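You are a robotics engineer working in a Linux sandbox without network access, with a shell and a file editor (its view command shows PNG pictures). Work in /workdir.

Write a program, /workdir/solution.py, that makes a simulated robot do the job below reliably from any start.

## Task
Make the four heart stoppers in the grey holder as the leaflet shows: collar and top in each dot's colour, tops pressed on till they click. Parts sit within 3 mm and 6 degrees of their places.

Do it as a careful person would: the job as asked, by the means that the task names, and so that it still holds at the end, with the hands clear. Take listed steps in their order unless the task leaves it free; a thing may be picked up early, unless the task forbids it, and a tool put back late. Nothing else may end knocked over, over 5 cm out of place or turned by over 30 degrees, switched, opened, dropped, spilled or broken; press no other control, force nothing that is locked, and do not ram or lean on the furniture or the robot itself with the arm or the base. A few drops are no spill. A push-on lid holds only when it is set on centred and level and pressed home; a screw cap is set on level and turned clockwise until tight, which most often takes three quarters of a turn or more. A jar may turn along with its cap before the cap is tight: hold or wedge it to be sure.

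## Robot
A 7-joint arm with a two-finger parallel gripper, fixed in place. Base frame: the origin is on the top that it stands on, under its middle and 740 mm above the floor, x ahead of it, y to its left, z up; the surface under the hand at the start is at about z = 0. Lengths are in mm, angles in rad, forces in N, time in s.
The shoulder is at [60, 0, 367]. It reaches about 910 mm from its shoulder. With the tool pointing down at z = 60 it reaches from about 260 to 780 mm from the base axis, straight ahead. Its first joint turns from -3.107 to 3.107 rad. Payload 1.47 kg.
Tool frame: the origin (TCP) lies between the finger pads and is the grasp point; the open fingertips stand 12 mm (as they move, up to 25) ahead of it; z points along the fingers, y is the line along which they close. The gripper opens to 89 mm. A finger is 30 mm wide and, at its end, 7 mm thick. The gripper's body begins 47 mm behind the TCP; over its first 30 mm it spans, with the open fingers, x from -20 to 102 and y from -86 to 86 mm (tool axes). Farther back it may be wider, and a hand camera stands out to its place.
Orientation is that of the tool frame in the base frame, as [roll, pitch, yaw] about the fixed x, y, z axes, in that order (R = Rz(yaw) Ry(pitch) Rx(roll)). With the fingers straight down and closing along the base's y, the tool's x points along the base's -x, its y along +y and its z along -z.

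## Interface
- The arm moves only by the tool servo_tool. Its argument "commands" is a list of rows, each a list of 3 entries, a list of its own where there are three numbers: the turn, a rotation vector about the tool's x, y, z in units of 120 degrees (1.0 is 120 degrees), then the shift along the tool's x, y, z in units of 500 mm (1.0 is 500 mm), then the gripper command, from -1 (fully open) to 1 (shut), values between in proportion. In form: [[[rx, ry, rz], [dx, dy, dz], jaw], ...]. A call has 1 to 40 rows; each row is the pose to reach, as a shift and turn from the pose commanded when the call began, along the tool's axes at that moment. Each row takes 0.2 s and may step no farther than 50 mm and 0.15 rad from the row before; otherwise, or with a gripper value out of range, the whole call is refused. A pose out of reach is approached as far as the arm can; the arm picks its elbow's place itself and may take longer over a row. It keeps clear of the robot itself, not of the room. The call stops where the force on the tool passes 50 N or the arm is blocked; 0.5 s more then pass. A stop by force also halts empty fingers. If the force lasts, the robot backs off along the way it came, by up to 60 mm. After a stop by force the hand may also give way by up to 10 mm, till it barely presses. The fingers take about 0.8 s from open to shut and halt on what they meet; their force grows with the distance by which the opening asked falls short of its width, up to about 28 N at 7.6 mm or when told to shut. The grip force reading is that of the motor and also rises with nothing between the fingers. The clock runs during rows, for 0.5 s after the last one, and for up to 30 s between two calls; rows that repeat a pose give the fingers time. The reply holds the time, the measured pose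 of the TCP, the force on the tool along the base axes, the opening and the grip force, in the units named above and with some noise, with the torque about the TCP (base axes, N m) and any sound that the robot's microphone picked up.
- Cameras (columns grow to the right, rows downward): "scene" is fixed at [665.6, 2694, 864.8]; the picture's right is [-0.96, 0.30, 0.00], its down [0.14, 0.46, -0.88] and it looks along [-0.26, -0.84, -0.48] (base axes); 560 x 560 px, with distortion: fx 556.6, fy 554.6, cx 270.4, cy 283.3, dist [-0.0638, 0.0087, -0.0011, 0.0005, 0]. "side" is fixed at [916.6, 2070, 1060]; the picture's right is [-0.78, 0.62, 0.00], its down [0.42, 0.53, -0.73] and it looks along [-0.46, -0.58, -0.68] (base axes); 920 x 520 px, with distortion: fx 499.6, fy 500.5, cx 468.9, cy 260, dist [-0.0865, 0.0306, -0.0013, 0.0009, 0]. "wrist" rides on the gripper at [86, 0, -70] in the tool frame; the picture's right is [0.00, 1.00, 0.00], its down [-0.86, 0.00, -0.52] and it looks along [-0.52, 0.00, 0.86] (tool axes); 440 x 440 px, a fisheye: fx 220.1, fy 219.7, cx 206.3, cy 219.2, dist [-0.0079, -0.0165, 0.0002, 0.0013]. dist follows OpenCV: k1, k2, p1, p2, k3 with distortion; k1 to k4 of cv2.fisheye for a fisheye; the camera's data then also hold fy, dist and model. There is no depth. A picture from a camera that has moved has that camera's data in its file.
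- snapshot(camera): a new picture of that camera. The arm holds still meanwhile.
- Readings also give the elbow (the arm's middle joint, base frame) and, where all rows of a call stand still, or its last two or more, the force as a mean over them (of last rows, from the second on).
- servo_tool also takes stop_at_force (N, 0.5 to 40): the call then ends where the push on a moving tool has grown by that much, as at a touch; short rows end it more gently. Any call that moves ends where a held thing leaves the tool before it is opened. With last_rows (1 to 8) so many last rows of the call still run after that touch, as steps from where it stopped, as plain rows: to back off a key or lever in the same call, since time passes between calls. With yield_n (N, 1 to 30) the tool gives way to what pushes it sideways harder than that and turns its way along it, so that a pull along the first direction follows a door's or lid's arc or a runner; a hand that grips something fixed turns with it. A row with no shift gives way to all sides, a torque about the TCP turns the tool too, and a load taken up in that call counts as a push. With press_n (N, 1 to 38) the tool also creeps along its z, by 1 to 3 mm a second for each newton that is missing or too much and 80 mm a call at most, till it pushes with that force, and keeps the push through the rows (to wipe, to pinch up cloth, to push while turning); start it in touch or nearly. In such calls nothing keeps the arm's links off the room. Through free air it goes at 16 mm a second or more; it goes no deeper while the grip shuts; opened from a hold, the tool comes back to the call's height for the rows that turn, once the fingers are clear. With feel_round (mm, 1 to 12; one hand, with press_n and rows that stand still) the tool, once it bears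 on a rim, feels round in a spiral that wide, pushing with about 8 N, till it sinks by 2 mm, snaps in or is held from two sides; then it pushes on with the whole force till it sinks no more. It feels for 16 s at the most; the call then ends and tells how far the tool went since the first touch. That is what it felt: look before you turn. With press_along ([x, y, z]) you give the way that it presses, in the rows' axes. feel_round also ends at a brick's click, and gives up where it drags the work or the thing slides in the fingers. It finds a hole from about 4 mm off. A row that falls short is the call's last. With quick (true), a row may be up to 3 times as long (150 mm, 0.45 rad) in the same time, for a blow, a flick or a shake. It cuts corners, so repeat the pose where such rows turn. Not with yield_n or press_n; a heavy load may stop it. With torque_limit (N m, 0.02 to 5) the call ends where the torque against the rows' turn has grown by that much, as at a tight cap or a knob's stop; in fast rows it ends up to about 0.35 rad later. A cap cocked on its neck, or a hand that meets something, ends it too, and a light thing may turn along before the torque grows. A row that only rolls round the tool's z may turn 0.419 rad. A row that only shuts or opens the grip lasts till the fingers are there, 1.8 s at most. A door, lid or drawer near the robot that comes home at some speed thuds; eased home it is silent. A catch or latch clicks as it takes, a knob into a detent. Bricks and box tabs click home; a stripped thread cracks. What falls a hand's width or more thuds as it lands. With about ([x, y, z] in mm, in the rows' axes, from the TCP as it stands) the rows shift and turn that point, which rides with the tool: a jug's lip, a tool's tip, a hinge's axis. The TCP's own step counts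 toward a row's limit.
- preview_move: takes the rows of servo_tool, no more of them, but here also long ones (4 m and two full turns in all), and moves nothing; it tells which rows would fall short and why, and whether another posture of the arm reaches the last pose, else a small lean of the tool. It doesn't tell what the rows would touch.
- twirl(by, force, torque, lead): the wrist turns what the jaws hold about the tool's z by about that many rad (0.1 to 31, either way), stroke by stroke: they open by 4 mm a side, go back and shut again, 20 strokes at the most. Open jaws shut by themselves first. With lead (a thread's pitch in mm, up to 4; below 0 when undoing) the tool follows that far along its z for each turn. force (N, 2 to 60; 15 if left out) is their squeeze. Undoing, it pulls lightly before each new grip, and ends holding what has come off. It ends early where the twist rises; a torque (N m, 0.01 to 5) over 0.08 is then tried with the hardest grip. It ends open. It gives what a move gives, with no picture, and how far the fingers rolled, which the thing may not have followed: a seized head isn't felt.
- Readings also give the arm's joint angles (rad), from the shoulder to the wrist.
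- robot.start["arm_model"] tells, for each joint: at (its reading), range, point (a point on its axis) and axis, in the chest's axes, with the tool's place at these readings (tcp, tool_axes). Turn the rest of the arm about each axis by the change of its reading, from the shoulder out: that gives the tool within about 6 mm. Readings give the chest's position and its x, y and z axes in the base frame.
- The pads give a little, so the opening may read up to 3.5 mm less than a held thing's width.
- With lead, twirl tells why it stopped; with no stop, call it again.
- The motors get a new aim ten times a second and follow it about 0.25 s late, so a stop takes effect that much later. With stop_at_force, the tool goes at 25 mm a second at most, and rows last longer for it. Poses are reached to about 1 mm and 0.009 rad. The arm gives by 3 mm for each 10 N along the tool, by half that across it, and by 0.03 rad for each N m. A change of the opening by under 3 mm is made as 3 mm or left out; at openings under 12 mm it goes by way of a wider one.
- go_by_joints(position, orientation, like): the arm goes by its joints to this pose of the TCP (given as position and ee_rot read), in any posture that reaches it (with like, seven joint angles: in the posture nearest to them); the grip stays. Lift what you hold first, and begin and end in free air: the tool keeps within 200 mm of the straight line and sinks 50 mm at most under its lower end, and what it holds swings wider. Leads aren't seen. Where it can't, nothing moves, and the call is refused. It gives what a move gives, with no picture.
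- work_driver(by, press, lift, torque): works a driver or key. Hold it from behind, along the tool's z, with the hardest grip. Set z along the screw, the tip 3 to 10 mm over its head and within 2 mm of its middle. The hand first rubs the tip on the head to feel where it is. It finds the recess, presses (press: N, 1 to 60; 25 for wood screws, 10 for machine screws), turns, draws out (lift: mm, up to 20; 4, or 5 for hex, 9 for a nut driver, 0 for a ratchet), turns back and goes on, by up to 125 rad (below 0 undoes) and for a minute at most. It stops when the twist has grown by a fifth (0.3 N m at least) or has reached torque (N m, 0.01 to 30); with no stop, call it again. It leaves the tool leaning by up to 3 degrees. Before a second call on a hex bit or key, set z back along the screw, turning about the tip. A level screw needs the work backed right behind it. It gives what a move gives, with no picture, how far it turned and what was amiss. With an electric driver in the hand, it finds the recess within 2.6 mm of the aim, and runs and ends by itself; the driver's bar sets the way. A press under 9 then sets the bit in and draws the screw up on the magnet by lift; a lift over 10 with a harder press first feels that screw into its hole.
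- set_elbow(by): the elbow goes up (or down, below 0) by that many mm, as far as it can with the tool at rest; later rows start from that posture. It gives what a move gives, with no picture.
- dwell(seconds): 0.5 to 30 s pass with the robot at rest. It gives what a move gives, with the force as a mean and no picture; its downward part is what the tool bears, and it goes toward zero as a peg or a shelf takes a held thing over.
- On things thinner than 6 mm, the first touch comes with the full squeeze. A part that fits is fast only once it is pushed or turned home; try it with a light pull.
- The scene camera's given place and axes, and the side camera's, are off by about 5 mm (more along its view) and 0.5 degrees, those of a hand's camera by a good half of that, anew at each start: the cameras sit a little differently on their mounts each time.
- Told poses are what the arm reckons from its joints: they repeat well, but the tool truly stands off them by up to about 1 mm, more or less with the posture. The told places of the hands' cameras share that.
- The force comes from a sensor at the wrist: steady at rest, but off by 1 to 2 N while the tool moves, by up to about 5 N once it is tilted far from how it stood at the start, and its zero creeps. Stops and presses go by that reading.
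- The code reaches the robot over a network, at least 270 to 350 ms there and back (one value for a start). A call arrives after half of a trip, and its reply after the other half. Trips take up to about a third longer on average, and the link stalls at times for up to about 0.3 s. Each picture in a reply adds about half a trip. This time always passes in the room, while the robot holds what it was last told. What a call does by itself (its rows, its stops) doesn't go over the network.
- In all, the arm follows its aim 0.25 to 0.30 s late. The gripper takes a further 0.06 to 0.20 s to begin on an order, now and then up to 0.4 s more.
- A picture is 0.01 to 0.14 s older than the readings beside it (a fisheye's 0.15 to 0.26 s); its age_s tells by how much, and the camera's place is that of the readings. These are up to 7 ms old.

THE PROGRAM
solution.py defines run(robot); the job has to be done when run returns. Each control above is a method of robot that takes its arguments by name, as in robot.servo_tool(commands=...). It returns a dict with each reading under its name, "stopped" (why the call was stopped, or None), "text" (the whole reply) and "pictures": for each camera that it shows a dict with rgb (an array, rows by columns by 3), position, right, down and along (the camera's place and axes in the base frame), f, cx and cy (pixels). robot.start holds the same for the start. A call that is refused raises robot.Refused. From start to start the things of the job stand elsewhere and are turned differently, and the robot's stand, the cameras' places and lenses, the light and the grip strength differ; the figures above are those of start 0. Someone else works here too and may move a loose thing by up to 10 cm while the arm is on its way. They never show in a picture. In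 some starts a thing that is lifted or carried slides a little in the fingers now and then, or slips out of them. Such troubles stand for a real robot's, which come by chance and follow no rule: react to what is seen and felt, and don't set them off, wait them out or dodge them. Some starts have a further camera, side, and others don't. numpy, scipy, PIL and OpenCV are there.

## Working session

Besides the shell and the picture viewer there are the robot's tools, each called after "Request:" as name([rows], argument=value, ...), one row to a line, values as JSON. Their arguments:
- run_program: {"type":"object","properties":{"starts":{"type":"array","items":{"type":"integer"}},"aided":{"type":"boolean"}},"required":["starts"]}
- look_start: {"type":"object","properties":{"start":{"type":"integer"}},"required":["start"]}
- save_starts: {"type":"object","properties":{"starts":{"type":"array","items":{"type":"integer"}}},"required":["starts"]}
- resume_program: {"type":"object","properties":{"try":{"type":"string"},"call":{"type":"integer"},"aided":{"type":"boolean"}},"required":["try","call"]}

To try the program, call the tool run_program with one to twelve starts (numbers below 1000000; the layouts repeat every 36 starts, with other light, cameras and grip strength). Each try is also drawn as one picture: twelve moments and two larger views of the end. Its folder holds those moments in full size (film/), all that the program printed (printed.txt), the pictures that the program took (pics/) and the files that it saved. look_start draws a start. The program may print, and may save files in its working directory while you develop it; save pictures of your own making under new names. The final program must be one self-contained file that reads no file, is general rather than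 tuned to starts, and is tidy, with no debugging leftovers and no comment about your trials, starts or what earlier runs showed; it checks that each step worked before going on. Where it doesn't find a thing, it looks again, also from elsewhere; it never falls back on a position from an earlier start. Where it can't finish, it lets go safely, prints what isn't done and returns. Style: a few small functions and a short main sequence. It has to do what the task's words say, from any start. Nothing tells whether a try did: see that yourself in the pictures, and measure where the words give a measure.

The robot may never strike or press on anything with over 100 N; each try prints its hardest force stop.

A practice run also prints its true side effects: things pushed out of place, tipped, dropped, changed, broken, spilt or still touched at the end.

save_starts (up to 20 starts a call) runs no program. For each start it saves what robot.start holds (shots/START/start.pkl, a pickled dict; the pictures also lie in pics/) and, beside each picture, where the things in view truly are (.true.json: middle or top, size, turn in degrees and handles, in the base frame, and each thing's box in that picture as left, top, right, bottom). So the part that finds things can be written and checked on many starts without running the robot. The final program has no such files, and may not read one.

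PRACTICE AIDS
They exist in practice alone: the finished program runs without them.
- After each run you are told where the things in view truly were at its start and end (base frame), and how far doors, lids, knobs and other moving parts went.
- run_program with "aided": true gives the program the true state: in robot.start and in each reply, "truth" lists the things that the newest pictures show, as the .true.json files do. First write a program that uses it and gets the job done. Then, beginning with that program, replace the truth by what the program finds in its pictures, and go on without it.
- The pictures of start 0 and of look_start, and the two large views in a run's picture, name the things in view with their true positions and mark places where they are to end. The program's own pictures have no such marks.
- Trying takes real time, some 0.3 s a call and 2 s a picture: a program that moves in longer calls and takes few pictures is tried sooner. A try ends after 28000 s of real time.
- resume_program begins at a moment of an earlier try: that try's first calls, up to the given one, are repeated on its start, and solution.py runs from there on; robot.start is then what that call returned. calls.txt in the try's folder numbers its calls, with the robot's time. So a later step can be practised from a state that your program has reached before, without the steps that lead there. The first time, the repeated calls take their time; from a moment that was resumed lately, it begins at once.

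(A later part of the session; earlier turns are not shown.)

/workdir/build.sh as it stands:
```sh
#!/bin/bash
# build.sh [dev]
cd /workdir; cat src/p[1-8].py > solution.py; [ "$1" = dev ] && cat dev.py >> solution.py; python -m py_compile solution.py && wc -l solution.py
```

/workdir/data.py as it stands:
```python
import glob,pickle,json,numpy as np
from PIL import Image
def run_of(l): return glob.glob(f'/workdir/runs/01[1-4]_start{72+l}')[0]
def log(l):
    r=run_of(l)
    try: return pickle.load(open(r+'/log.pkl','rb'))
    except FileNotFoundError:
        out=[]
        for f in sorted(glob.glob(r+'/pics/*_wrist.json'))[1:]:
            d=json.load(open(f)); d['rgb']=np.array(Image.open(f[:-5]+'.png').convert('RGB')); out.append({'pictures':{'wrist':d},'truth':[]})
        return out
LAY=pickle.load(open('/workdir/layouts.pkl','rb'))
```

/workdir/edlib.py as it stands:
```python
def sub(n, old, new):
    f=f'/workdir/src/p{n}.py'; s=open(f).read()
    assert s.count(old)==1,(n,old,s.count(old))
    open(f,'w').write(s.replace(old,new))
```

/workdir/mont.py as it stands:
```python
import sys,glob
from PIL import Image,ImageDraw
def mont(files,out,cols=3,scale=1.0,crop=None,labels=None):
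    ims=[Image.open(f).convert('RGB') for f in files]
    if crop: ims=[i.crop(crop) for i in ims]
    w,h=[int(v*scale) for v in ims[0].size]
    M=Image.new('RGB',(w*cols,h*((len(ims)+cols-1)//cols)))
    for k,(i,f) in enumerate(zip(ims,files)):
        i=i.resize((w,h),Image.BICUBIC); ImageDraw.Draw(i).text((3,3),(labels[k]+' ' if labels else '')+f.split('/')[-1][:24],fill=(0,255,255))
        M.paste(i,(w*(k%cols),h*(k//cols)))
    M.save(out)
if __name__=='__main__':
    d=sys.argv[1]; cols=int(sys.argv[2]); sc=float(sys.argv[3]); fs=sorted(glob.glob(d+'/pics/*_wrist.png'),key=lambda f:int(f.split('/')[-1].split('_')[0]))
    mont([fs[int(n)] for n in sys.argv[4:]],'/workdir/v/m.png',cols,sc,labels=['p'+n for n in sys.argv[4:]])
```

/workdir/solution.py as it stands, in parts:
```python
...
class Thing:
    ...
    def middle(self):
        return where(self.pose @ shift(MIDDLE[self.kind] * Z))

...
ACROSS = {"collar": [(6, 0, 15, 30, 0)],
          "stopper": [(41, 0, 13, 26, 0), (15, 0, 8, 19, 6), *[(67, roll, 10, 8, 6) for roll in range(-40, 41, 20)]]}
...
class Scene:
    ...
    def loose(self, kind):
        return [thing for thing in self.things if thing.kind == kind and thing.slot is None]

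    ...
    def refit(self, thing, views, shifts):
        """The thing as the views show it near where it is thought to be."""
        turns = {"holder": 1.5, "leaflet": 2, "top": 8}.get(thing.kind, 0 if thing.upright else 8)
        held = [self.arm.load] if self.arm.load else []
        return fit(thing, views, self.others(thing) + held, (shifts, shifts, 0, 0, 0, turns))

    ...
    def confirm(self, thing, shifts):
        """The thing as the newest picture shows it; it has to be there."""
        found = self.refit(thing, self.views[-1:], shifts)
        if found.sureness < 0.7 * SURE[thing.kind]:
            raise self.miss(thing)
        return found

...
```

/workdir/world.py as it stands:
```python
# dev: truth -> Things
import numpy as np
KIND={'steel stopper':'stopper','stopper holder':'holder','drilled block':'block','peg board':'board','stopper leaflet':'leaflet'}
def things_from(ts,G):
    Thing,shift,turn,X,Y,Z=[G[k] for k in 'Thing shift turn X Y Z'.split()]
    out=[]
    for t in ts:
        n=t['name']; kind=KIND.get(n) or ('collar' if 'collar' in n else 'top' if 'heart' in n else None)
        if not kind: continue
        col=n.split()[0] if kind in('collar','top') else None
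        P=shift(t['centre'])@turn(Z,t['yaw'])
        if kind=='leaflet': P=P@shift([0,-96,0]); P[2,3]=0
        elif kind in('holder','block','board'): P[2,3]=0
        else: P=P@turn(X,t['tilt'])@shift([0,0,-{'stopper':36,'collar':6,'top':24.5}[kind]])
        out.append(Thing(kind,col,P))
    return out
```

```bash
cd /workdir && grep -E -B7 "SETBACK" runs/034_start237/log.txt | cut -c1-200; grep -A12 "PICK stopper" runs/034_start237/log.txt | head -40 | cut -c1-200; grep TRUTH runs/034_start237/log.txt
```

```text
[446s p27] survey done: spots 165 clutter [[276, 896], [172, 896], [188, -800], [672, -780], [260, -624], [-188, 800], [-300, 896], [-164, 896]] mount [1.3 0.1 0.8] ('red', 'yellow', 'teal', 'purple')
[446s p27] PICK stopper [360.1 711.   14.2] cost 15.0 width 8/26 tilt 24 [ 1.2  0.9 -0.1  1.4 -0.1  0.4  1.3]
[475s p28]   refit stopper [354.7 711.8  13.1] lean 77 sure 0.46/232 ERR [0.7 0.8 0.1] tilt 77 dyaw -79 by [-0.5  0.4 -0. ]
[479s p29]   refit stopper [354.3 711.6  13.1] lean 77 sure 0.55/233 ERR [0.3 0.6 0.1] tilt 77 dyaw -80 by [-0.4 -0.2  0. ]
[489s p29]   gap 7.7
[499s p29] PUT IN 3 [272.3 236.6  18. ] tool tilt 90
[499s p30]   load stopper [272.5 237.  146.5] lean 0 sure 0.63/833 ERR [ 0.5 -0.  -2.5] tilt 0 dyaw -86 by [-2.9 -0.   0. ]
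[499s p30] SETBACK the holder is no longer where it was
--
[871s p70]   refit purple top [309.8 132.1  25.4] lean 93 sure 0.79/1021 ERR [-0.2  1.1 -0.6] tilt 93 dyaw 0 by [-0.4 -0.4  0. ]
[875s p71]   refit purple top [309.4 133.   25.4] lean 93 sure 0.70/335 ERR [-0.6  2.  -0.6] tilt 93 dyaw -3 by [-0.4  0.8  0. ]
[875s p71]   refit purple top [309.7 132.5  25.4] lean 93 sure 0.76/1076 ERR [-0.3  1.5 -0.6] tilt 93 dyaw -1 by [ 0.3 -0.5  0. ]
[887s p71]   gap 47.7
[895s p71] SET DOWN [372. 512.   0.] lean 0 tool tilt 50
[904s p72]     servo_tool call 213 [355.0, 522.2, 39.9] F [-0.2, -0.3, 1.1] gap 47.7 stopped in row 19: t []
[909s p73]   refit purple top [367.2 514.7  24.5] lean 0 sure 0.07/213 ERR [-17.8  11.7  -0.5] tilt 0 dyaw 0 by [-4.6  2.4  0. ]
[909s p73] SETBACK the purple top is no longer where it was
--
[1385s p128]   refit holder [257.3 329.1  20. ] lean 0 sure 0.42/692 ERR [ 0.3  1.1 -0. ] tilt 0 dyaw -1 by [0.1 0.3 0. ]
[1395s p128]     servo_tool call 395 [254.2, 422.7, 79.8] F [-0.3, -0.1, 1.2] gap 29.4 stopped in row 31: t []
[1395s p128]   threaded -0.4 [0.2 0.9]
[1400s p129]   refit red collar [254.7 423.7  60. ] lean 0 sure 0.88/155 ERR [0.7 1.7 0. ] tilt 0 dyaw 82 by [0.3 1.5 0. ]
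[1400s p129] PICK yellow collar [161.8 458.    6. ] cost 1.5 width 30/48 tilt 0 [ 1.4  0.4 -0.1  2.2  0.1  0.5  1.1]
[1406s p130]   refit yellow collar [161.4 458.2   6. ] lean 0 sure 1.00/153 ERR [0.4 1.2 0. ] tilt 0 dyaw -77 by [-0.4  0.1  0. ]
[1409s p131]   refit yellow collar [165.8 460.7   6. ] lean 0 sure 0.02/193 ERR [91.8 12.7  0. ] tilt 0 dyaw -76 by [4.4 2.5 0. ]
[1409s p131] SETBACK the yellow collar is no longer where it was
[446s p27] PICK stopper [360.1 711.   14.2] cost 15.0 width 8/26 tilt 24 [ 1.2  0.9 -0.1  1.4 -0.1  0.4  1.3]
[475s p28]   refit stopper [354.7 711.8  13.1] lean 77 sure 0.46/232 ERR [0.7 0.8 0.1] tilt 77 dyaw -79 by [-0.5  0.4 -0. ]
[479s p29]   refit stopper [354.3 711.6  13.1] lean 77 sure 0.55/233 ERR [0.3 0.6 0.1] tilt 77 dyaw -80 by [-0.4 -0.2  0. ]
[489s p29]   gap 7.7
[499s p29] PUT IN 3 [272.3 236.6  18. ] tool tilt 90
[499s p30]   load stopper [272.5 237.  146.5] lean 0 sure 0.63/833 ERR [ 0.5 -0.  -2.5] tilt 0 dyaw -86 by [-2.9 -0.   0. ]
[499s p30] SETBACK the holder is no longer where it was
[510s p30] SET DOWN [ 343.8 -124.2    4.8] lean 77 tool tilt 24
[520s p31]     servo_tool call 89 [393.9, -82.4, 34.6] F [0.6, -0.5, 0.2] gap 7.7 stopped in row 20: t []
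[525s p32]   refit stopper [369.8 -97.   12.9] lean 77 sure 0.42/102 ERR [-0.2  0.  -0.1] tilt 77 dyaw -56 by [0.4 2.9 0. ]
[529s p32] SURVEY stopper
[546s p38]   find holder None ['[257.  329.1  20. ] l0 0.56']
[546s p38]   find leaflet None ['[434.8 333.    0. ] l0 0.59']
--
[699s p55] PICK stopper [373.7 -92.6  14.2] cost 9.8 width 8/26 tilt 37 [ 0.1  0.4  0.1  2.2 -0.5  1.2 -0.4]
[735s p56]   refit stopper [371.1 -95.   13.1] lean 77 sure 0.70/187 ERR [1.1 2.  0.1] tilt 77 dyaw -56 by [0.8 1.1 0. ]
[738s p57]   refit stopper [371.5 -94.9  13.1] lean 77 sure 0.88/219 ERR [1.5 2.1 0.1] tilt 77 dyaw -56 by [0.4 0.1 0. ]
[750s p57]   gap 8.0
[758s p57] PUT IN 2 [266.2 298.4   8. ] tool tilt 40
[758s p58]   load stopper [266.1 298.1 138.9] lean 0 sure 0.97/965 ERR [0.1 0.1 2.9] tilt 0 dyaw -81 by [0. 0. 0.]
[758s p58]   refit holder [257.6 328.4  20. ] lean 0 sure 0.53/980 ERR [0.6 0.4 0. ] tilt 0 dyaw -1 by [ 0.4 -0.3  0. ]
[761s p59]   load stopper [266.  296.9 111.4] lean 0 sure 0.97/965 ERR [-0.  -0.1  2.4] tilt 0 dyaw -81 by [0. 0. 0.]
[761s p59]   refit holder [257.3 328.8  20. ] lean 0 sure 0.55/1083 ERR [0.3 0.8 0. ] tilt 0 dyaw -1 by [-0.4  0.4  0. ]
[773s p59]   threaded 0.5 [ 0.5 -0.3]
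[779s p60]   refit stopper [267.7 299.1  42. ] lean 0 sure 0.47/88 ERR [ 0.7  1.1 -0. ] tilt 0 dyaw -52 by [1.5 0.6 0. ]
[779s p60] PICK stopper [494.7 590.3  41. ] cost 9.0 width 26/36 tilt 50 [ 1.2  1.1 -0.   1.1 -1.   1.2 -1.2]
[789s p61]   refit stopper [494.6 590.1  36. ] lean 0 sure 0.52/269 ERR [-0.4  0.1  0. ] tilt 0 dyaw -75 by [-0.  -0.2  0. ]
[792s p62]   refit stopper [493.6 590.5  36. ] lean 0 sure 0.58/349 ERR [-1.4  0.5  0. ] tilt 0 dyaw -75 by [-1.   0.4  0. ]
[804s p62]   gap 25.6
[810s p62] PUT IN 3 [272.1 236.8   8. ] tool tilt 50
[810s p63]   load stopper [271.5 236.9 138. ] lean 0 sure 0.71/875 ERR [ 2.5  0.9 -1. ] tilt 1 dyaw -79 by [ 0.9 -0.   0.7]
[810s p63]   refit holder [257.5 329.3  20. ] lean 0 sure 0.46/999 ERR [0.5 1.3 0. ] tilt 0 dyaw -0 by [0.3 0.4 0. ]
[813s p64]   load stopper [272.4 237.9 111.9] lean 0 sure 0.71/875 ERR [ 2.4  0.9 -1.1] tilt 1 dyaw -79 by [-0.3  0.  -0.2]
[813s p64]   refit holder [257.8 329.2  20. ] lean 0 sure 0.43/1032 ERR [0.8 1.2 0. ] tilt 0 dyaw -0 by [ 0.3 -0.   0. ]
[825s p64]   threaded -0.2 [-0. -0.]
[830s p65]   refit stopper [272.9 238.4  42. ] lean 0 sure 0.76/332 ERR [ 1.9  1.4 -0. ] tilt 0 dyaw -21 by [-0.1  1.1  0. ]
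[852s p69]   find top purple ['[310.  132.5  25.5] l94 0.75']
[852s p69]   study purple top [309.9 132.3  25.4] lean 93 sure 0.78/1112 ERR [-0.1  1.3 -0.6] tilt 93 dyaw 0
```

```bash
cd /workdir && python mont.py runs/034_start237 3 1.2 29 30 58 && ./build.sh dev && cat >> solution.py <<'E'

_ALL = list(ACROSS["stopper"])
_adv = advance
def advance(scene):
    ly = [s for s in scene.loose("stopper") if not s.upright]
    if not ly: raise KeyError("end of test")
    k = _S["k"] = _S.get("k", 0) + 1
    y = ly[0].middle[1]
    ACROSS["stopper"] = {1: [_ALL[1]], 2: [_ALL[2], _ALL[-1]]}.get(k, _ALL) if y > 0 or k > 1 else [_ALL[2], _ALL[-1]]
    scene.things.sort(key=lambda t: t not in ly)
    return _adv(scene)
E
```

```text
1537 solution.py
```

View /workdir/v/m.png

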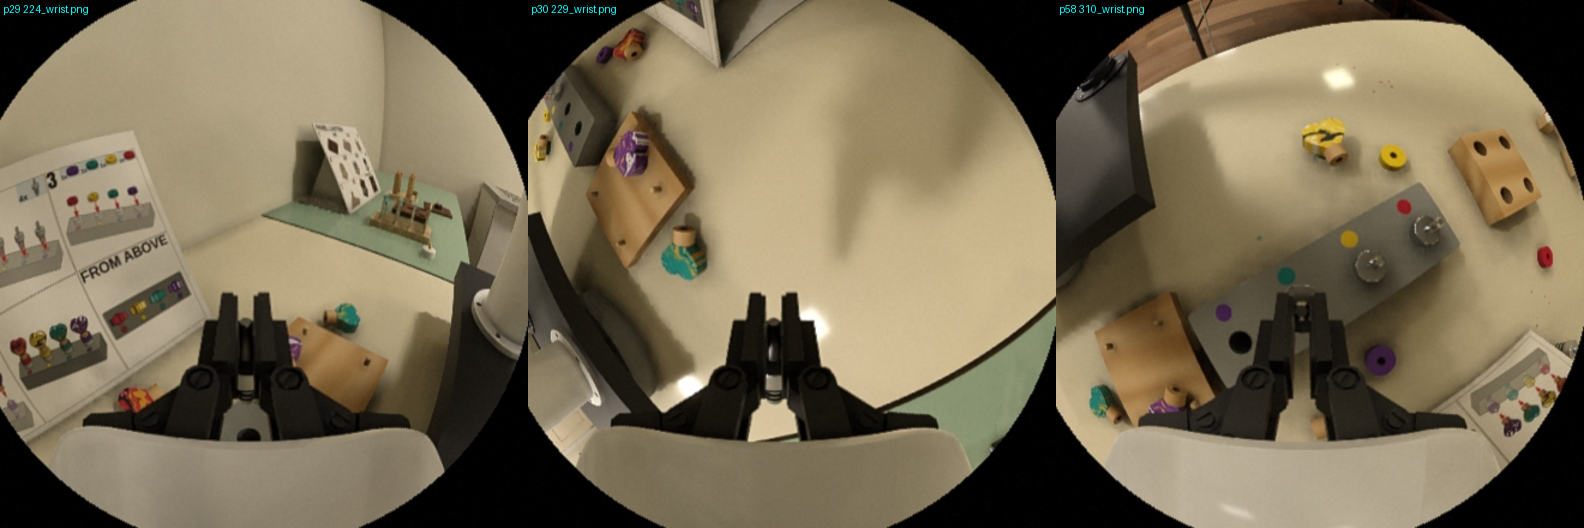

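```bash
cd /workdir && python - <<'E'
from edlib import sub
sub(7,'''        """The thing as the newest picture shows it; it has to be there."""
        found = self.refit(thing, self.views[-1:], shifts)
''','''        """The thing as the newest picture shows it; it has to be there, unless the hand hides its place."""
        found = self.refit(thing, self.views[-1:], shifts)
        if found.shown < 50:
            return thing
''')
E
./build.sh dev && cat >> solution.py <<'E'

_ALL = list(ACROSS["stopper"])
_adv = advance
def advance(scene):
    ly = [s for s in scene.loose("stopper") if not s.upright]
    if not ly: raise KeyError("end of test")
    k = _S["k"] = _S.get("k", 0) + 1
    y = ly[0].middle[1]
    ACROSS["stopper"] = {1: [_ALL[1]], 2: [_ALL[2], _ALL[-1]]}.get(k, _ALL) if y > 0 or k > 1 else [_ALL[2], _ALL[-1]]
    scene.things.sort(key=lambda t: t not in ly)
    return _adv(scene)
E
```

```text
1539 solution.py
```

Request:
run_program(starts=[21,13,35], aided=true)

```text
start 21: the program ran to its end; ended at 357 s after 131 calls; force stops 0; side effects: none; picture: runs/035_start21/film.png
truly, at the start (base frame, mm): stopper holder middle [257.0, 328.0, 20.0], turned -84.0 degrees; steel stopper middle [331.0, 725.0, 36.0], turned 176.0 degrees; red collar middle [365.0, 624.0, 6.0], turned 23.0 degrees; steel stopper middle [142.0, 510.0, 13.0], turned 150.0 degrees; yellow collar middle [161.0, 457.0, 6.0], turned 77.0 degrees; steel stopper middle [495.0, 590.0, 36.0], turned 75.0 degrees; steel stopper middle [219.0, 493.0, 36.0], turned -129.0 degrees; purple collar middle [347.0, 341.0, 6.0], turned -107.0 degrees; red heart top middle [387.0, 277.0, 10.0], turned 175.0 degrees; yellow heart top middle [124.0, 392.0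, 21.0], turned -90.0 degrees; teal heart top middle [288.0, 10.0, 10.0], turned -50.0 degrees; purple heart top middle [310.0, 131.0, 26.0], turned 47.0 degrees; stopper leaflet middle [531.0, 334.0, 133.0], turned -89.0 degrees; peg board middle [268.0, 115.0, 14.0], turned -90.0 degrees; drilled block middle [230.0, 590.0, 19.0], turned -93.0 degrees
truly, at the end (base frame, mm): stopper holder middle [257.0, 328.0, 20.0], turned -84.0 degrees; steel stopper middle [331.0, 725.0, 36.0], turned 176.0 degrees; red collar middle [365.0, 624.0, 6.0], turned 23.0 degrees; steel stopper middle [253.0, 421.0, 42.0], turned -40.0 degrees; yellow collar middle [161.0, 457.0, 6.0], turned 77.0 degrees; steel stopper middle [495.0, 590.0, 36.0], turned 75.0 degrees; steel stopper middle [219.0, 493.0, 36.0], turned -129.0 degrees; purple collar middle [347.0, 341.0, 6.0], turned -107.0 degrees; red heart top middle [387.0, 277.0, 10.0], turned 175.0 degrees; yellow heart top middle [124.0, 392.0, 21.0], turned -90.0 degrees; teal heart top middle [288.0, 10.0, 10.0], turned -50.0 degrees; purple heart top middle [310.0, 131.0, 26.0], turned 47.0 degrees; drilled block middle [230.0, 590.0, 19.0], turned -93.0 degrees; stopper leaflet middle [531.0, 334.0, 133.0], turned -89.0 degrees; medium poured block middle [274.0, 872.0, 16.0], turned -110.0 degrees; tall poured block middle [178.0, 875.0, 21.0], turned 10.0 degrees
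Setback: the stopper is no longer where it was
Traceback (most recent call last):
  File "solution.py", line 1536, in run
    try: _run(_Proxy(robot))
         ~~~~^^^^^^^^^^^^^^^
  File "solution.py", line 1452, in run
    if setbacks > 10 or work(scene):
                        ~~~~^^^^^^^
  File "solution.py", line 1427, in work
    advance(scene)
    ~~~~~~~^^^^^^^
  File "solution.py", line 1545, in advance
    if not ly: raise KeyError("end of test")
               ^^^^^^^^^^^^^^^^^^^^^^^^^^^^^
KeyError: 'end of test'
real 305 wait 132 cpu 163 pics 51 clock 355.9 MB 416 leaflet still

start 13: the program ran to its end; ended at 227 s after 88 calls; force stops 0; side effects: none; picture: runs/035_start13/film.png
truly, at the start (base frame, mm): stopper holder middle [181.0, 369.0, 20.0], turned -93.0 degrees; steel stopper middle [324.0, 491.0, 13.0], turned 8.0 degrees; red collar middle [219.0, 576.0, 6.0], turned 148.0 degrees; steel stopper middle [296.0, 664.0, 36.0], turned 5.0 degrees; yellow collar middle [79.0, 484.0, 6.0], turned 11.0 degrees; steel stopper middle [331.0, 728.0, 36.0], turned 122.0 degrees; teal collar middle [93.0, 330.0, 6.0], turned 115.0 degrees; steel stopper middle [407.0, 589.0, 36.0], turned -91.0 degrees; purple collar middle [35.0, 603.0, 6.0], turned -111.0 degrees; red heart top middle [343.0, 169.0, 10.0], turned -7.0 degrees; yellow heart top middle [285.0, 417.0, 10.0], turned -8.0 degrees; teal heart top middle [355.0, 76.0, 10.0], turned -74.0 degrees; purple heart top middle [355.0, 422.0, 10.0], turned -82.0 degrees; stopper leaflet middle [482.0, 350.0, 133.0], turned -90.0 degrees; peg board middle [218.0, 115.0, 14.0], turned -90.0 degrees; drilled block middle [313.0, 576.0, 19.0], turned -87.0 degrees
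truly, at the end (base frame, mm): stopper holder middle [181.0, 369.0, 20.0], turned -93.0 degrees; steel stopper middle [186.0, 337.0, 42.0], turned 25.0 degrees; red collar middle [219.0, 576.0, 6.0], turned 148.0 degrees; steel stopper middle [296.0, 664.0, 36.0], turned 5.0 degrees; yellow collar middle [79.0, 484.0, 6.0], turned 11.0 degrees; steel stopper middle [192.0, 462.0, 42.0], turned 16.0 degrees; teal collar middle [93.0, 330.0, 6.0], turned 115.0 degrees; steel stopper middle [407.0, 589.0, 36.0], turned -91.0 degrees; purple collar middle [35.0, 603.0, 6.0], turned -111.0 degrees; red heart top middle [343.0, 169.0, 10.0], turned -7.0 degrees; yellow heart top middle [285.0, 417.0, 10.0], turned -8.0 degrees; teal heart top middle [355.0, 76.0, 10.0], turned -74.0 degrees; purple heart top middle [355.0, 422.0, 10.0], turned -82.0 degrees; peg board middle [218.0, 115.0, 14.0], turned -90.0 degrees; drilled block middle [313.0, 576.0, 19.0], turned -87.0 degrees; stopper leaflet middle [482.0, 350.0, 133.0], turned -90.0 degrees
Traceback (most recent call last):
  File "solution.py", line 1536, in run
    try: _run(_Proxy(robot))
         ~~~~^^^^^^^^^^^^^^^
  File "solution.py", line 1452, in run
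    if setbacks > 10 or work(scene):
                        ~~~~^^^^^^^
  File "solution.py", line 1427, in work
    advance(scene)
    ~~~~~~~^^^^^^^
  File "solution.py", line 1545, in advance
    if not ly: raise KeyError("end of test")
               ^^^^^^^^^^^^^^^^^^^^^^^^^^^^^
KeyError: 'end of test'
real 173 wait 90 cpu 71 pics 31 clock 226.6 MB 360 leaflet still

start 35: the program ran to its end; ended at 198 s after 80 calls; force stops 0; side effects: none; picture: runs/035_start35/film.png
truly, at the start (base frame, mm): stopper holder middle [451.0, -306.0, 20.0], turned 168.0 degrees; steel stopper middle [642.0, -167.0, 36.0], turned -99.0 degrees; red collar middle [408.0, -420.0, 6.0], turned -137.0 degrees; steel stopper middle [644.0, -309.0, 13.0], turned 31.0 degrees; yellow collar middle [755.0, -393.0, 6.0], turned 40.0 degrees; steel stopper middle [800.0, -314.0, 36.0], turned -57.0 degrees; teal collar middle [479.0, -135.0, 6.0], turned 146.0 degrees; steel stopper middle [480.0, -432.0, 36.0], turned 6.0 degrees; purple collar middle [365.0, -205.0, 6.0], turned -1.0 degrees; red heart top middle [118.0, -438.0, 10.0], turned -38.0 degrees; yellow heart top middle [338.0, -446.0, 10.0], turned 160.0 degrees; teal heart top middle [170.0, -244.0, 26.0], turned -134.0 degrees; purple heart top middle [248.0, -209.0, 26.0], turned -10.0 degrees; stopper leaflet middle [450.0, -582.0, 133.0], turned 180.0 degrees; peg board middle [202.0, -230.0, 14.0], turned -173.0 degrees
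truly, at the end (base frame, mm): stopper holder middle [451.0, -306.0, 20.0], turned 168.0 degrees; steel stopper middle [642.0, -167.0, 36.0], turned -99.0 degrees; red collar middle [408.0, -420.0, 6.0], turned -137.0 degrees; steel stopper middle [359.0, -292.0, 42.0], turned 13.0 degrees; yellow collar middle [755.0, -393.0, 6.0], turned 40.0 degrees; steel stopper middle [800.0, -314.0, 36.0], turned -57.0 degrees; teal collar middle [479.0, -135.0, 6.0], turned 146.0 degrees; steel stopper middle [480.0, -432.0, 36.0], turned 6.0 degrees; purple collar middle [365.0, -205.0, 6.0], turned -1.0 degrees; red heart top middle [118.0, -438.0, 10.0], turned -38.0 degrees; yellow heart top middle [338.0, -446.0, 10.0], turned 160.0 degrees; teal heart top middle [170.0, -244.0, 26.0], turned -134.0 degrees; purple heart top middle [248.0, -209.0, 26.0], turned -10.0 degrees; peg board middle [202.0, -230.0, 14.0], turned -173.0 degrees; stopper leaflet middle [450.0, -582.0, 133.0], turned 180.0 degrees; drilled block middle [662.0, -401.0, 19.0], turned 175.0 degrees
Traceback (most recent call last):
  File "solution.py", line 1536, in run
    try: _run(_Proxy(robot))
         ~~~~^^^^^^^^^^^^^^^
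  File "solution.py", line 1452, in run
    if setbacks > 10 or work(scene):
                        ~~~~^^^^^^^
  File "solution.py", line 1427, in work
    advance(scene)
    ~~~~~~~^^^^^^^
  File "solution.py", line 1545, in advance
    if not ly: raise KeyError("end of test")
               ^^^^^^^^^^^^^^^^^^^^^^^^^^^^^
KeyError: 'end of test'
real 159 wait 75 cpu 70 pics 30 clock 197.0 MB 396 leaflet still
```

```bash
cd /workdir && for s in 21 13 35; do echo == $s; grep -A40 -m1 "PICK" runs/035_start$s/log.txt | grep -v "find \(collar\|top\|block\|board\|hol\|leaf\)\|sits\|refit holder\|  File\|\^\^" | cut -c1-170 | head -24; done; ./build.sh dev
```

```text
== 21
[91s p21] PICK stopper [138.7 506.2  14.2] cost 22.7 width 19/37 tilt 7 [ 1.3  0.5  0.1  2.1 -0.3  0.5 -2.3]
[128s p22]   refit stopper [142.  509.8  13.1] lean 77 sure 0.51/272 ERR [-0.  -0.2  0.1] tilt 77 dyaw -13 by [-0.1  0.1  0. ]
[131s p23]   refit stopper [141.5 509.3  13.1] lean 77 sure 0.50/351 ERR [-0.5 -0.7  0.1] tilt 77 dyaw -14 by [-0.5 -0.5  0. ]
[142s p23]   gap 18.4
[145s p23] SET DOWN [372.  376.1   4.8] lean 77 tool tilt 7
[155s p24]     servo_tool call 61 [372.4, 388.4, 30.2] F [-0.2, -0.3, 0.4] gap 18.4 stopped in row 20: t []
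[159s p25]   refit stopper [372.1 410.9  12.9] lean 77 sure 0.64/282 ERR [ 0.1 -0.1 -0.1] tilt 77 dyaw -13 by [-0.4 -0.6  0. ]
[159s p25] PICK stopper [372.1 415.7  14. ] cost 10.1 width 8/26 tilt 49 [ 1.3  1.  -0.   1.1 -0.6  1.6  0.3]
[165s p26]   refit stopper [371.8 412.5  12.9] lean 77 sure 0.58/202 ERR [-0.2  1.5 -0.1] tilt 77 dyaw -14 by [-0.2  1.6  0. ]
[169s p27]   refit stopper [372.1 415.5  12.9] lean 77 sure 0.63/230 ERR [ 0.1  4.5 -0.1] tilt 77 dyaw -13 by [0.2 3.  0. ]
[180s p27]   gap 8.0
[184s p27] PUT IN 0 [253.3 421.1   8. ] tool tilt 40
[184s p28]   load stopper [253.5 421.  138.9] lean 0 sure 1.12/788 ERR [0.5 0.  4.9] tilt 1 dyaw -45 by [0. 0. 0.]
[187s p29]   load stopper [252.7 421.1 112.1] lean 0 sure 1.12/788 ERR [0.7 0.1 5.1] tilt 1 dyaw -45 by [0. 0. 0.]
[198s p29]     servo_tool call 79 [237.5, 431.9, 85.0] F [-0.1, -0.9, 0.9] gap 8.0 stopped in row 18: t []
[198s p29]   threaded 2.7 [ 0.6 -0.3]
[203s p30]   refit stopper [251.2 421.   42. ] lean 0 sure 0.28/101 ERR [-1.8  0.  -0. ] tilt 0 dyaw -44 by [-1.6 -0.2  0. ]
[203s p30] SETBACK the stopper is no longer where it was
[207s p30] SURVEY stopper
[252s p43]   refit leaflet [436.3 332.6   0. ] lean 0 sure 0.45/2852 by [ 1.7 -1.5  0. ]
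[356s p51]   find stopper None ['[330.8 725.7  36. ] l0 0.92', '[218.8 492.9  36. ] l0 0.83', '[494.1 589.5  36. ] l0 0.74']
== 13
[113s p21] PICK stopper [330.9 726.6  41. ] cost 3.1 width 26/44 tilt 20 [ 1.2  1.   0.   1.2 -0.3  0.7 -2.5]
[137s p22]   refit stopper [331.3 727.3  36. ] lean 0 sure 0.59/226 ERR [ 0.3 -0.7  0. ] tilt 0 dyaw 58 by [0.4 0.7 0. ]
[141s p23]   refit stopper [331.2 727.1  36. ] lean 0 sure 0.68/298 ERR [ 0.2 -0.9  0. ] tilt 0 dyaw 58 by [-0.1 -0.2  0. ]
[152s p23]   gap 25.5
[155s p23] PUT IN 0 [192.1 460.9   8. ] tool tilt 20
[155s p24]   load stopper [192.2 460.6 139.1] lean 0 sure 0.79/821 ERR [ 0.2 -0.4  0.1] tilt 1 dyaw 57 by [-0.  0. -0.]
[158s p25]   load stopper [191.8 460.9 111.8] lean 0 sure 0.79/821 ERR [-0.2 -0.1 -0.2] tilt 1 dyaw 57 by [-0.1  0.  -0.3]
[170s p25]   threaded -0.0 [0.4 0.5]
[175s p26]   refit stopper [192.1 461.4  42. ] lean 0 sure 0.50/246 ERR [ 0.1 -0.6  0. ] tilt 0 dyaw 71 by [0.3 0.5 0. ]
[175s p26] PICK stopper [324.7 484.6  14.2] cost 13.9 width 8/18 tilt 44 [ 1.   0.3  0.1  2.4 -2.5  0.4  1.6]
[184s p27]   refit stopper [322.4 489.9  13.1] lean 77 sure 0.39/226 ERR [-1.6 -1.1  0.1] tilt 77 dyaw -1 by [-1.6  0.5  0. ]
[188s p28]   refit stopper [324.3 489.6  13.1] lean 77 sure 0.46/235 ERR [ 0.3 -1.4  0.1] tilt 77 dyaw -6 by [ 1.5 -0.3  0. ]
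[199s p28]   gap 8.0
[207s p28] PUT IN 2 [185.5 337.1   8. ] tool tilt 50
[207s p29]   load stopper [185.3 337.3 138. ] lean 0 sure 0.68/829 ERR [ 0.3 -0.7  0. ] tilt 1 dyaw -27 by [0.4 0.  0.4]
[210s p30]   load stopper [185.8 337.  111.8] lean 0 sure 0.68/829 ERR [-0.2 -0.   0.8] tilt 1 dyaw -27 by [0.4 0.  0.3]
[221s p30]   threaded 0.5 [0.1 0.3]
[227s p31]   refit stopper [185.5 338.1  42. ] lean 0 sure 0.61/293 ERR [-0.5  1.1  0. ] tilt 0 dyaw 62 by [-0.5  1.2  0. ]
Traceback (most recent call last):
KeyError: 'end of test'
== 35
[128s p25] PICK stopper [ 641.3 -305.4   14.2] cost 11.2 width 8/26 tilt 44 [-0.1  1.  -0.   1.3 -0.8  1.2  1.1]
[159s p26]   refit stopper [ 645.2 -309.    13.1] lean 77 sure 0.36/222 ERR [ 1.2 -0.   0.1] tilt 77 dyaw -3 by [ 1.7  0.7 -0. ]
[163s p27]   refit stopper [ 644.2 -309.    13.1] lean 77 sure 0.40/263 ERR [ 0.2 -0.   0.1] tilt 77 dyaw -1 by [-1.1 -0.1  0. ]
[174s p27]   gap 8.2
[178s p27] PUT IN 3 [ 359.  -291.7    8. ] tool tilt 50
[178s p28]   load stopper [ 359.5 -292.6  139.4] lean 0 sure 0.60/738 ERR [ 0.5 -0.6  0.4] tilt 1 dyaw -8 by [0. 0. 0.]
[181s p29]   load stopper [ 359.2 -292.6  111.8] lean 0 sure 0.60/738 ERR [ 0.2 -0.6 -0.2] tilt 1 dyaw -8 by [0. 0. 0.]
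[192s p29]   threaded 0.1 [0.  0.1]
[197s p30]   refit stopper [ 360.4 -293.3   42. ] lean 0 sure 0.66/293 ERR [ 1.4 -1.3  0. ] tilt 0 dyaw -25 by [ 1.1 -1.   0. ]
Traceback (most recent call last):
KeyError: 'end of test'
1539 solution.py
```

```bash
cd /workdir && export OMP_NUM_THREADS=1 OPENBLAS_NUM_THREADS=1 && python - <<'E'
from edlib import sub
sub(8,'''    if part.kind == "top":
        part.pose = scene.refit(part, scene.views[-4:], 5).pose
''','''    if part.kind == "top" or not part.upright:
        part.pose = scene.refit(part, scene.views[-4:], 5).pose
''')
E
./build.sh dev; (python mock.py $(seq 0 2 35) > v/m0.txt 2>&1 & python mock.py $(seq 1 2 35) > v/m1.txt 2>&1; wait); cat v/m0.txt v/m1.txt | grep -c "All four"; cat v/m0.txt v/m1.txt | grep -v "All four\|picks\|^layout\|   pick " | cut -c1-200
```

```text
1539 solution.py
Still running in the background as job /tmp/bash_jobs.1000/232737fd3ef1 (pid 11440).
```

```bash
cd /workdir && cat /tmp/bash_jobs.1000/232737fd3ef1/stdout; grep -h "   pick " v/m0.txt v/m1.txt | awk '{for(i=1;i<=NF;i++) if($i=="cost") print $(i+1), $0}' | sort -rn | head -8 | cut -c1-120; rm -rf src_036; cp -r src src_036
```

```text
1539 solution.py
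35
   UNREACHABLE [372.  -17.6  35.4]
   UNREACHABLE [372.  -17.6  35.4]
   UNREACHABLE [458.   63.7 298.4]
   UNREACHABLE [404.  -44.9  36.5]
   UNREACHABLE [404.  -44.9  36.5]
   UNREACHABLE [360.7  51.5  56.5]
   UNREACHABLE [360.7  51.5  36.5]
   UNREACHABLE [360.7  51.5  36.5]
   UNREACHABLE [360.7  51.5 131.5]
   UNREACHABLE [360.7  51.5 131.5]
   route teal top [[385, 40, 143], [377, 30, 170], [366, 77, 275], [170, 354, 229], [172, 360, 222], [164, 354, 209]] 2.9
   UNREACHABLE [461.4  27.  279.6]
   UNREACHABLE [461.4  27.  279.6]
   UNREACHABLE [460.7  41.6 321.5]
Setback: none of the parts needed next can be found and gripped
Setback: none of the parts needed next can be found and gripped
Setback: none of the parts needed next can be found and gripped
Setback: none of the parts needed next can be found and gripped
Setback: none of the parts needed next can be found and gripped
Setback: none of the parts needed next can be found and gripped
Setback: none of the parts needed next can be found and gripped
Setback: none of the parts needed next can be found and gripped
Setback: none of the parts needed next can be found and gripped
Setback: none of the parts needed next can be found and gripped
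Setback: none of the parts needed next can be found and gripped
Not done: collar at hole 3, top at hole 1, top at hole 2, top at hole 3, top at hole 4
16.3    pick yellow top [756. 431.  10.] cost 16.3 w54/72 tilt 39
13.5    pick red top [557.  80.  10.] cost 13.5 w48/58 tilt 7
13.3    pick purple top [841. 237.  26.] cost 13.3 w48/66 tilt 47
12.8    pick red top [429. 387.  10.] cost 12.8 w48/58 tilt 13
12.6    pick red top [ 230. -252.   10.] cost 12.6 w49/67 tilt 3
12.4    pick purple top [448. 274.  18.] cost 12.4 w48/66 tilt 6
12.1    pick stopper [412. 668.  41.] cost 12.1 w8/18 tilt 50
11.9    pick red top [ 165. -190.   10.] cost 11.9 w49/67 tilt 40
```

Request:
run_program(starts=[223,229,235,246,248,251], aided=true)

```text
start 223: the program ran to its end; ended at 1033 s after 407 calls; force stops 0; side effects: none; picture: runs/036_start223/film.png
truly, at the start (base frame, mm): stopper holder middle [455.0, -282.0, 20.0], turned 178.0 degrees; steel stopper middle [814.0, -380.0, 36.0], turned 121.0 degrees; red collar middle [410.0, -435.0, 6.0], turned -162.0 degrees; steel stopper middle [256.0, -420.0, 36.0], turned 10.0 degrees; yellow collar middle [760.0, -218.0, 6.0], turned 66.0 degrees; steel stopper middle [746.0, -406.0, 36.0], turned 44.0 degrees; teal collar middle [626.0, -124.0, 6.0], turned -80.0 degrees; steel stopper middle [480.0, -371.0, 36.0], turned -108.0 degrees; purple collar middle [693.0, -263.0, 6.0], turned 141.0 degrees; red heart top middle [91.0, -369.0, 10.0], turned 174.0 degrees; yellow heart top middle [541.0, -167.0, 10.0], turned -164.0 degrees; teal heart top middle [196.0, -253.0, 41.0], turned -162.0 degrees; purple heart top middle [121.0, -433.0, 10.0], turned 67.0 degrees; peg board middle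 [239.0, -295.0, 14.0], turned -177.0 degrees; stopper leaflet middle [450.0, -582.0, 133.0], turned 180.0 degrees
truly, at the end (base frame, mm): stopper holder middle [456.0, -282.0, 20.0], turned 178.0 degrees; steel stopper middle [362.0, -284.0, 42.0], turned -26.0 degrees; red collar middle [548.0, -290.0, 60.0], turned -165.0 degrees; steel stopper middle [486.0, -288.0, 42.0], turned 23.0 degrees; yellow collar middle [486.0, -288.0, 60.0], turned -40.0 degrees; steel stopper middle [547.0, -290.0, 42.0], turned 135.0 degrees; teal collar middle [424.0, -287.0, 60.0], turned -144.0 degrees; steel stopper middle [423.0, -286.0, 42.0], turned -111.0 degrees; purple collar middle [362.0, -284.0, 60.0], turned 123.0 degrees; red heart top middle [547.0, -290.0, 91.0], turned -2.0 degrees; yellow heart top middle [486.0, -288.0, 91.0], turned -2.0 degrees; teal heart top middle [424.0, -286.0, 91.0], turned 178.0 degrees; purple heart top middle [362.0, -284.0, 91.0], turned -2.0 degrees; peg board middle [239.0, -295.0, 14.0], turned -177.0 degrees; stopper leaflet middle [450.0, -582.0, 133.0], turned 180.0 degrees
All four heart stoppers are made.
real 745 wait 377 cpu 194 pics 120 clock 1033.0 MB 505 leaflet still

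start 229: the program ran to its end; ended at 1191 s after 484 calls; force stops 0; side effects: none; picture: runs/036_start229/film.png
truly, at the start (base frame, mm): stopper holder middle [181.0, 369.0, 20.0], turned -93.0 degrees; steel stopper middle [324.0, 491.0, 13.0], turned 8.0 degrees; red collar middle [219.0, 576.0, 6.0], turned 148.0 degrees; steel stopper middle [296.0, 664.0, 36.0], turned 5.0 degrees; yellow collar middle [79.0, 484.0, 6.0], turned 11.0 degrees; steel stopper middle [331.0, 728.0, 36.0], turned 122.0 degrees; teal collar middle [93.0, 330.0, 6.0], turned 115.0 degrees; steel stopper middle [407.0, 589.0, 36.0], turned -91.0 degrees; purple collar middle [35.0, 603.0, 6.0], turned -111.0 degrees; red heart top middle [343.0, 169.0, 10.0], turned -7.0 degrees; yellow heart top middle [285.0, 417.0, 10.0], turned -8.0 degrees; teal heart top middle [355.0, 76.0, 10.0], turned -74.0 degrees; purple heart top middle [355.0, 422.0, 10.0], turned -82.0 degrees; stopper leaflet middle [482.0, 350.0, 133.0], turned -90.0 degrees; drilled block middle [313.0, 576.0, 19.0], turned -87.0 degrees; peg board middle [218.0, 115.0, 14.0], turned -90.0 degrees
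truly, at the end (base frame, mm): stopper holder middle [181.0, 369.0, 20.0], turned -93.0 degrees; steel stopper middle [192.0, 461.0, 42.0], turned 41.0 degrees; red collar middle [192.0, 461.0, 60.0], turned 145.0 degrees; steel stopper middle [189.0, 399.0, 42.0], turned -26.0 degrees; yellow collar middle [189.0, 400.0, 60.0], turned -37.0 degrees; steel stopper middle [182.0, 275.0, 42.0], turned -27.0 degrees; teal collar middle [186.0, 337.0, 60.0], turned 36.0 degrees; steel stopper middle [186.0, 337.0, 42.0], turned -138.0 degrees; purple collar middle [182.0, 275.0, 60.0], turned -69.0 degrees; red heart top middle [192.0, 461.0, 91.0], turned 88.0 degrees; yellow heart top middle [189.0, 399.0, 91.0], turned -93.0 degrees; teal heart top middle [186.0, 337.0, 91.0], turned -93.0 degrees; purple heart top middle [182.0, 275.0, 91.0], turned 87.0 degrees; stopper leaflet middle [482.0, 350.0, 133.0], turned -90.0 degrees; peg board middle [218.0, 115.0, 14.0], turned -90.0 degrees; drilled block middle [313.0, 576.0, 19.0], turned -87.0 degrees
Setback: the stopper left the fingers
All four heart stoppers are made.
real 815 wait 423 cpu 214 pics 138 clock 1190.3 MB 577 leaflet still

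start 235: the program ran to its end; ended at 1088 s after 437 calls; force stops 0; side effects: none; picture: runs/036_start235/film.png
truly, at the start (base frame, mm): stopper holder middle [552.0, 167.0, 20.0], turned -131.0 degrees; steel stopper middle [494.0, 240.0, 36.0], turned -82.0 degrees; red collar middle [647.0, 343.0, 6.0], turned -24.0 degrees; steel stopper middle [541.0, 428.0, 36.0], turned 118.0 degrees; yellow collar middle [703.0, 191.0, 6.0], turned 130.0 degrees; steel stopper middle [622.0, 450.0, 36.0], turned -100.0 degrees; teal collar middle [415.0, 370.0, 6.0], turned 128.0 degrees; steel stopper middle [586.0, 396.0, 36.0], turned -87.0 degrees; purple collar middle [772.0, 368.0, 6.0], turned 20.0 degrees; red heart top middle [271.0, -40.0, 15.0], turned -150.0 degrees; yellow heart top middle [466.0, 299.0, 10.0], turned -72.0 degrees; teal heart top middle [355.0, 49.0, 21.0], turned 15.0 degrees; purple heart top middle [364.0, -39.0, 10.0], turned 10.0 degrees; drilled block middle [748.0, 263.0, 19.0], turned -135.0 degrees; peg board middle [269.0, 69.0, 14.0], turned -124.0 degrees; stopper leaflet middle [725.0, -22.0, 133.0], turned -134.0 degrees
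truly, at the end (base frame, mm): stopper holder middle [552.0, 167.0, 20.0], turned -131.0 degrees; steel stopper middle [535.0, 140.0, 42.0], turned -93.0 degrees; red collar middle [617.0, 233.0, 60.0], turned -35.0 degrees; steel stopper middle [494.0, 93.0, 42.0], turned 77.0 degrees; yellow collar middle [575.0, 186.0, 60.0], turned 104.0 degrees; steel stopper middle [576.0, 187.0, 42.0], turned -126.0 degrees; teal collar middle [535.0, 140.0, 60.0], turned 86.0 degrees; steel stopper middle [616.0, 233.0, 42.0], turned -82.0 degrees; purple collar middle [494.0, 93.0, 60.0], turned 68.0 degrees; red heart top middle [616.0, 233.0, 91.0], turned 49.0 degrees; yellow heart top middle [576.0, 187.0, 91.0], turned -131.0 degrees; teal heart top middle [535.0, 140.0, 91.0], turned 49.0 degrees; purple heart top middle [494.0, 93.0, 91.0], turned 49.0 degrees; peg board middle [269.0, 69.0, 14.0], turned -124.0 degrees; stopper leaflet middle [725.0, -22.0, 133.0], turned -134.0 degrees
All four heart stoppers are made.
real 761 wait 399 cpu 181 pics 127 clock 1088.1 MB 388 leaflet still

start 246: the program ran to its end; ended at 1318 s after 549 calls; force stops 0; side effects: none; picture: runs/036_start246/film.png
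truly, at the start (base frame, mm): stopper holder middle [91.0, 267.0, 20.0], turned -1.0 degrees; steel stopper middle [330.0, 195.0, 36.0], turned 137.0 degrees; red collar middle [275.0, 172.0, 6.0], turned 167.0 degrees; steel stopper middle [371.0, 556.0, 36.0], turned 113.0 degrees; yellow collar middle [11.0, 445.0, 6.0], turned 166.0 degrees; steel stopper middle [160.0, 431.0, 36.0], turned 133.0 degrees; teal collar middle [130.0, 493.0, 6.0], turned 58.0 degrees; steel stopper middle [8.0, 378.0, 36.0], turned 153.0 degrees; purple collar middle [320.0, 557.0, 6.0], turned -169.0 degrees; red heart top middle [270.0, -87.0, 10.0], turned -102.0 degrees; yellow heart top middle [137.0, 361.0, 10.0], turned 2.0 degrees; teal heart top middle [340.0, -97.0, 10.0], turned 145.0 degrees; purple heart top middle [321.0, 313.0, 10.0], turned -39.0 degrees; stopper leaflet middle [475.0, 313.0, 133.0], turned -90.0 degrees; peg board middle [218.0, 15.0, 14.0], turned -90.0 degrees
truly, at the end (base frame, mm): stopper holder middle [91.0, 267.0, 20.0], turned -1.0 degrees; steel stopper middle [185.0, 271.0, 42.0], turned 139.0 degrees; red collar middle [-2.0, 274.0, 60.0], turned -179.0 degrees; steel stopper middle [-1.0, 274.0, 42.0], turned 22.0 degrees; yellow collar middle [59.0, 273.0, 60.0], turned 149.0 degrees; steel stopper middle [123.0, 272.0, 42.0], turned 135.0 degrees; teal collar middle [123.0, 271.0, 60.0], turned 43.0 degrees; steel stopper middle [59.0, 273.0, 42.0], turned 168.0 degrees; purple collar middle [186.0, 271.0, 60.0], turned 177.0 degrees; red heart top middle [-1.0, 274.0, 91.0], turned 179.0 degrees; yellow heart top middle [59.0, 273.0, 91.0], turned 179.0 degrees; teal heart top middle [123.0, 272.0, 91.0], turned 179.0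 degrees; purple heart top middle [185.0, 271.0, 91.0], turned 178.0 degrees; drilled block middle [293.0, 465.0, 19.0], turned -90.0 degrees; stopper leaflet middle [475.0, 313.0, 133.0], turned -90.0 degrees
Setback: the purple top left the fingers
All four heart stoppers are made.
real 895 wait 468 cpu 243 pics 145 clock 1318.2 MB 528 leaflet still

start 248: the program ran to its end; ended at 1024 s after 425 calls; force stops 0; side effects: none; picture: runs/036_start248/film.png
truly, at the start (base frame, mm): stopper holder middle [462.0, -302.0, 20.0], turned -178.0 degrees; steel stopper middle [669.0, -253.0, 36.0], turned -147.0 degrees; red collar middle [714.0, -134.0, 6.0], turned 14.0 degrees; steel stopper middle [720.0, -278.0, 36.0], turned 15.0 degrees; yellow collar middle [526.0, -391.0, 6.0], turned 132.0 degrees; steel stopper middle [454.0, -155.0, 36.0], turned -52.0 degrees; teal collar middle [351.0, -402.0, 6.0], turned 87.0 degrees; steel stopper middle [745.0, -397.0, 36.0], turned -84.0 degrees; purple collar middle [397.0, -204.0, 6.0], turned 88.0 degrees; red heart top middle [100.0, -313.0, 20.0], turned -74.0 degrees; yellow heart top middle [392.0, -422.0, 10.0], turned 166.0 degrees; teal heart top middle [221.0, -431.0, 10.0], turned 74.0 degrees; purple heart top middle [561.0, -411.0, 14.0], turned -163.0 degrees; peg board middle [168.0, -249.0, 14.0], turned -173.0 degrees; stopper leaflet middle [458.0, -577.0, 133.0], turned 180.0 degrees
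truly, at the end (base frame, mm): stopper holder middle [462.0, -302.0, 20.0], turned -178.0 degrees; steel stopper middle [554.0, -304.0, 42.0], turned -127.0 degrees; red collar middle [555.0, -304.0, 60.0], turned -13.0 degrees; steel stopper middle [492.0, -306.0, 42.0], turned 33.0 degrees; yellow collar middle [492.0, -306.0, 60.0], turned 121.0 degrees; steel stopper middle [430.0, -308.0, 42.0], turned -71.0 degrees; teal collar middle [430.0, -308.0, 60.0], turned 119.0 degrees; steel stopper middle [369.0, -311.0, 42.0], turned -16.0 degrees; purple collar middle [370.0, -311.0, 60.0], turned 77.0 degrees; red heart top middle [554.0, -304.0, 91.0], turned 3.0 degrees; yellow heart top middle [492.0, -306.0, 91.0], turned -178.0 degrees; teal heart top middle [430.0, -308.0, 91.0], turned 2.0 degrees; purple heart top middle [370.0, -311.0, 91.0], turned -177.0 degrees; peg board middle [168.0, -248.0, 14.0], turned -173.0 degrees; stopper leaflet middle [458.0, -577.0, 133.0], turned 180.0 degrees
All four heart stoppers are made.
real 713 wait 382 cpu 165 pics 128 clock 1024.2 MB 386 leaflet still

start 251: the program ran to its end; ended at 1042 s after 427 calls; force stops 0; side effects: none; picture: runs/036_start251/film.png
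truly, at the start (base frame, mm): stopper holder middle [451.0, -306.0, 20.0], turned 168.0 degrees; steel stopper middle [642.0, -167.0, 36.0], turned -99.0 degrees; red collar middle [408.0, -420.0, 6.0], turned -137.0 degrees; steel stopper middle [644.0, -309.0, 13.0], turned 31.0 degrees; yellow collar middle [755.0, -393.0, 6.0], turned 40.0 degrees; steel stopper middle [800.0, -314.0, 36.0], turned -57.0 degrees; teal collar middle [479.0, -135.0, 6.0], turned 146.0 degrees; steel stopper middle [480.0, -432.0, 36.0], turned 6.0 degrees; purple collar middle [365.0, -205.0, 6.0], turned -1.0 degrees; red heart top middle [118.0, -438.0, 10.0], turned -38.0 degrees; yellow heart top middle [338.0, -446.0, 10.0], turned 160.0 degrees; teal heart top middle [170.0, -244.0, 26.0], turned -134.0 degrees; purple heart top middle [248.0, -209.0, 26.0], turned -10.0 degrees; stopper leaflet middle [450.0, -582.0, 133.0], turned 180.0 degrees; drilled block middle [662.0, -401.0, 19.0], turned 175.0 degrees; peg board middle [202.0, -230.0, 14.0], turned -173.0 degrees
truly, at the end (base frame, mm): stopper holder middle [451.0, -306.0, 20.0], turned 168.0 degrees; steel stopper middle [540.0, -331.0, 42.0], turned -124.0 degrees; red collar middle [540.0, -332.0, 60.0], turned -133.0 degrees; steel stopper middle [481.0, -318.0, 42.0], turned -50.0 degrees; yellow collar middle [481.0, -318.0, 60.0], turned 103.0 degrees; steel stopper middle [358.0, -292.0, 42.0], turned 143.0 degrees; teal collar middle [419.0, -304.0, 60.0], turned 120.0 degrees; steel stopper middle [419.0, -304.0, 42.0], turned 23.0 degrees; purple collar middle [358.0, -292.0, 60.0], turned -28.0 degrees; red heart top middle [540.0, -331.0, 91.0], turned -12.0 degrees; yellow heart top middle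 [481.0, -318.0, 91.0], turned -12.0 degrees; teal heart top middle [419.0, -304.0, 91.0], turned -12.0 degrees; purple heart top middle [358.0, -292.0, 91.0], turned -12.0 degrees; peg board middle [202.0, -230.0, 14.0], turned -173.0 degrees; stopper leaflet middle [450.0, -582.0, 133.0], turned 180.0 degrees
All four heart stoppers are made.
real 755 wait 390 cpu 185 pics 124 clock 1042.3 MB 401 leaflet still
```

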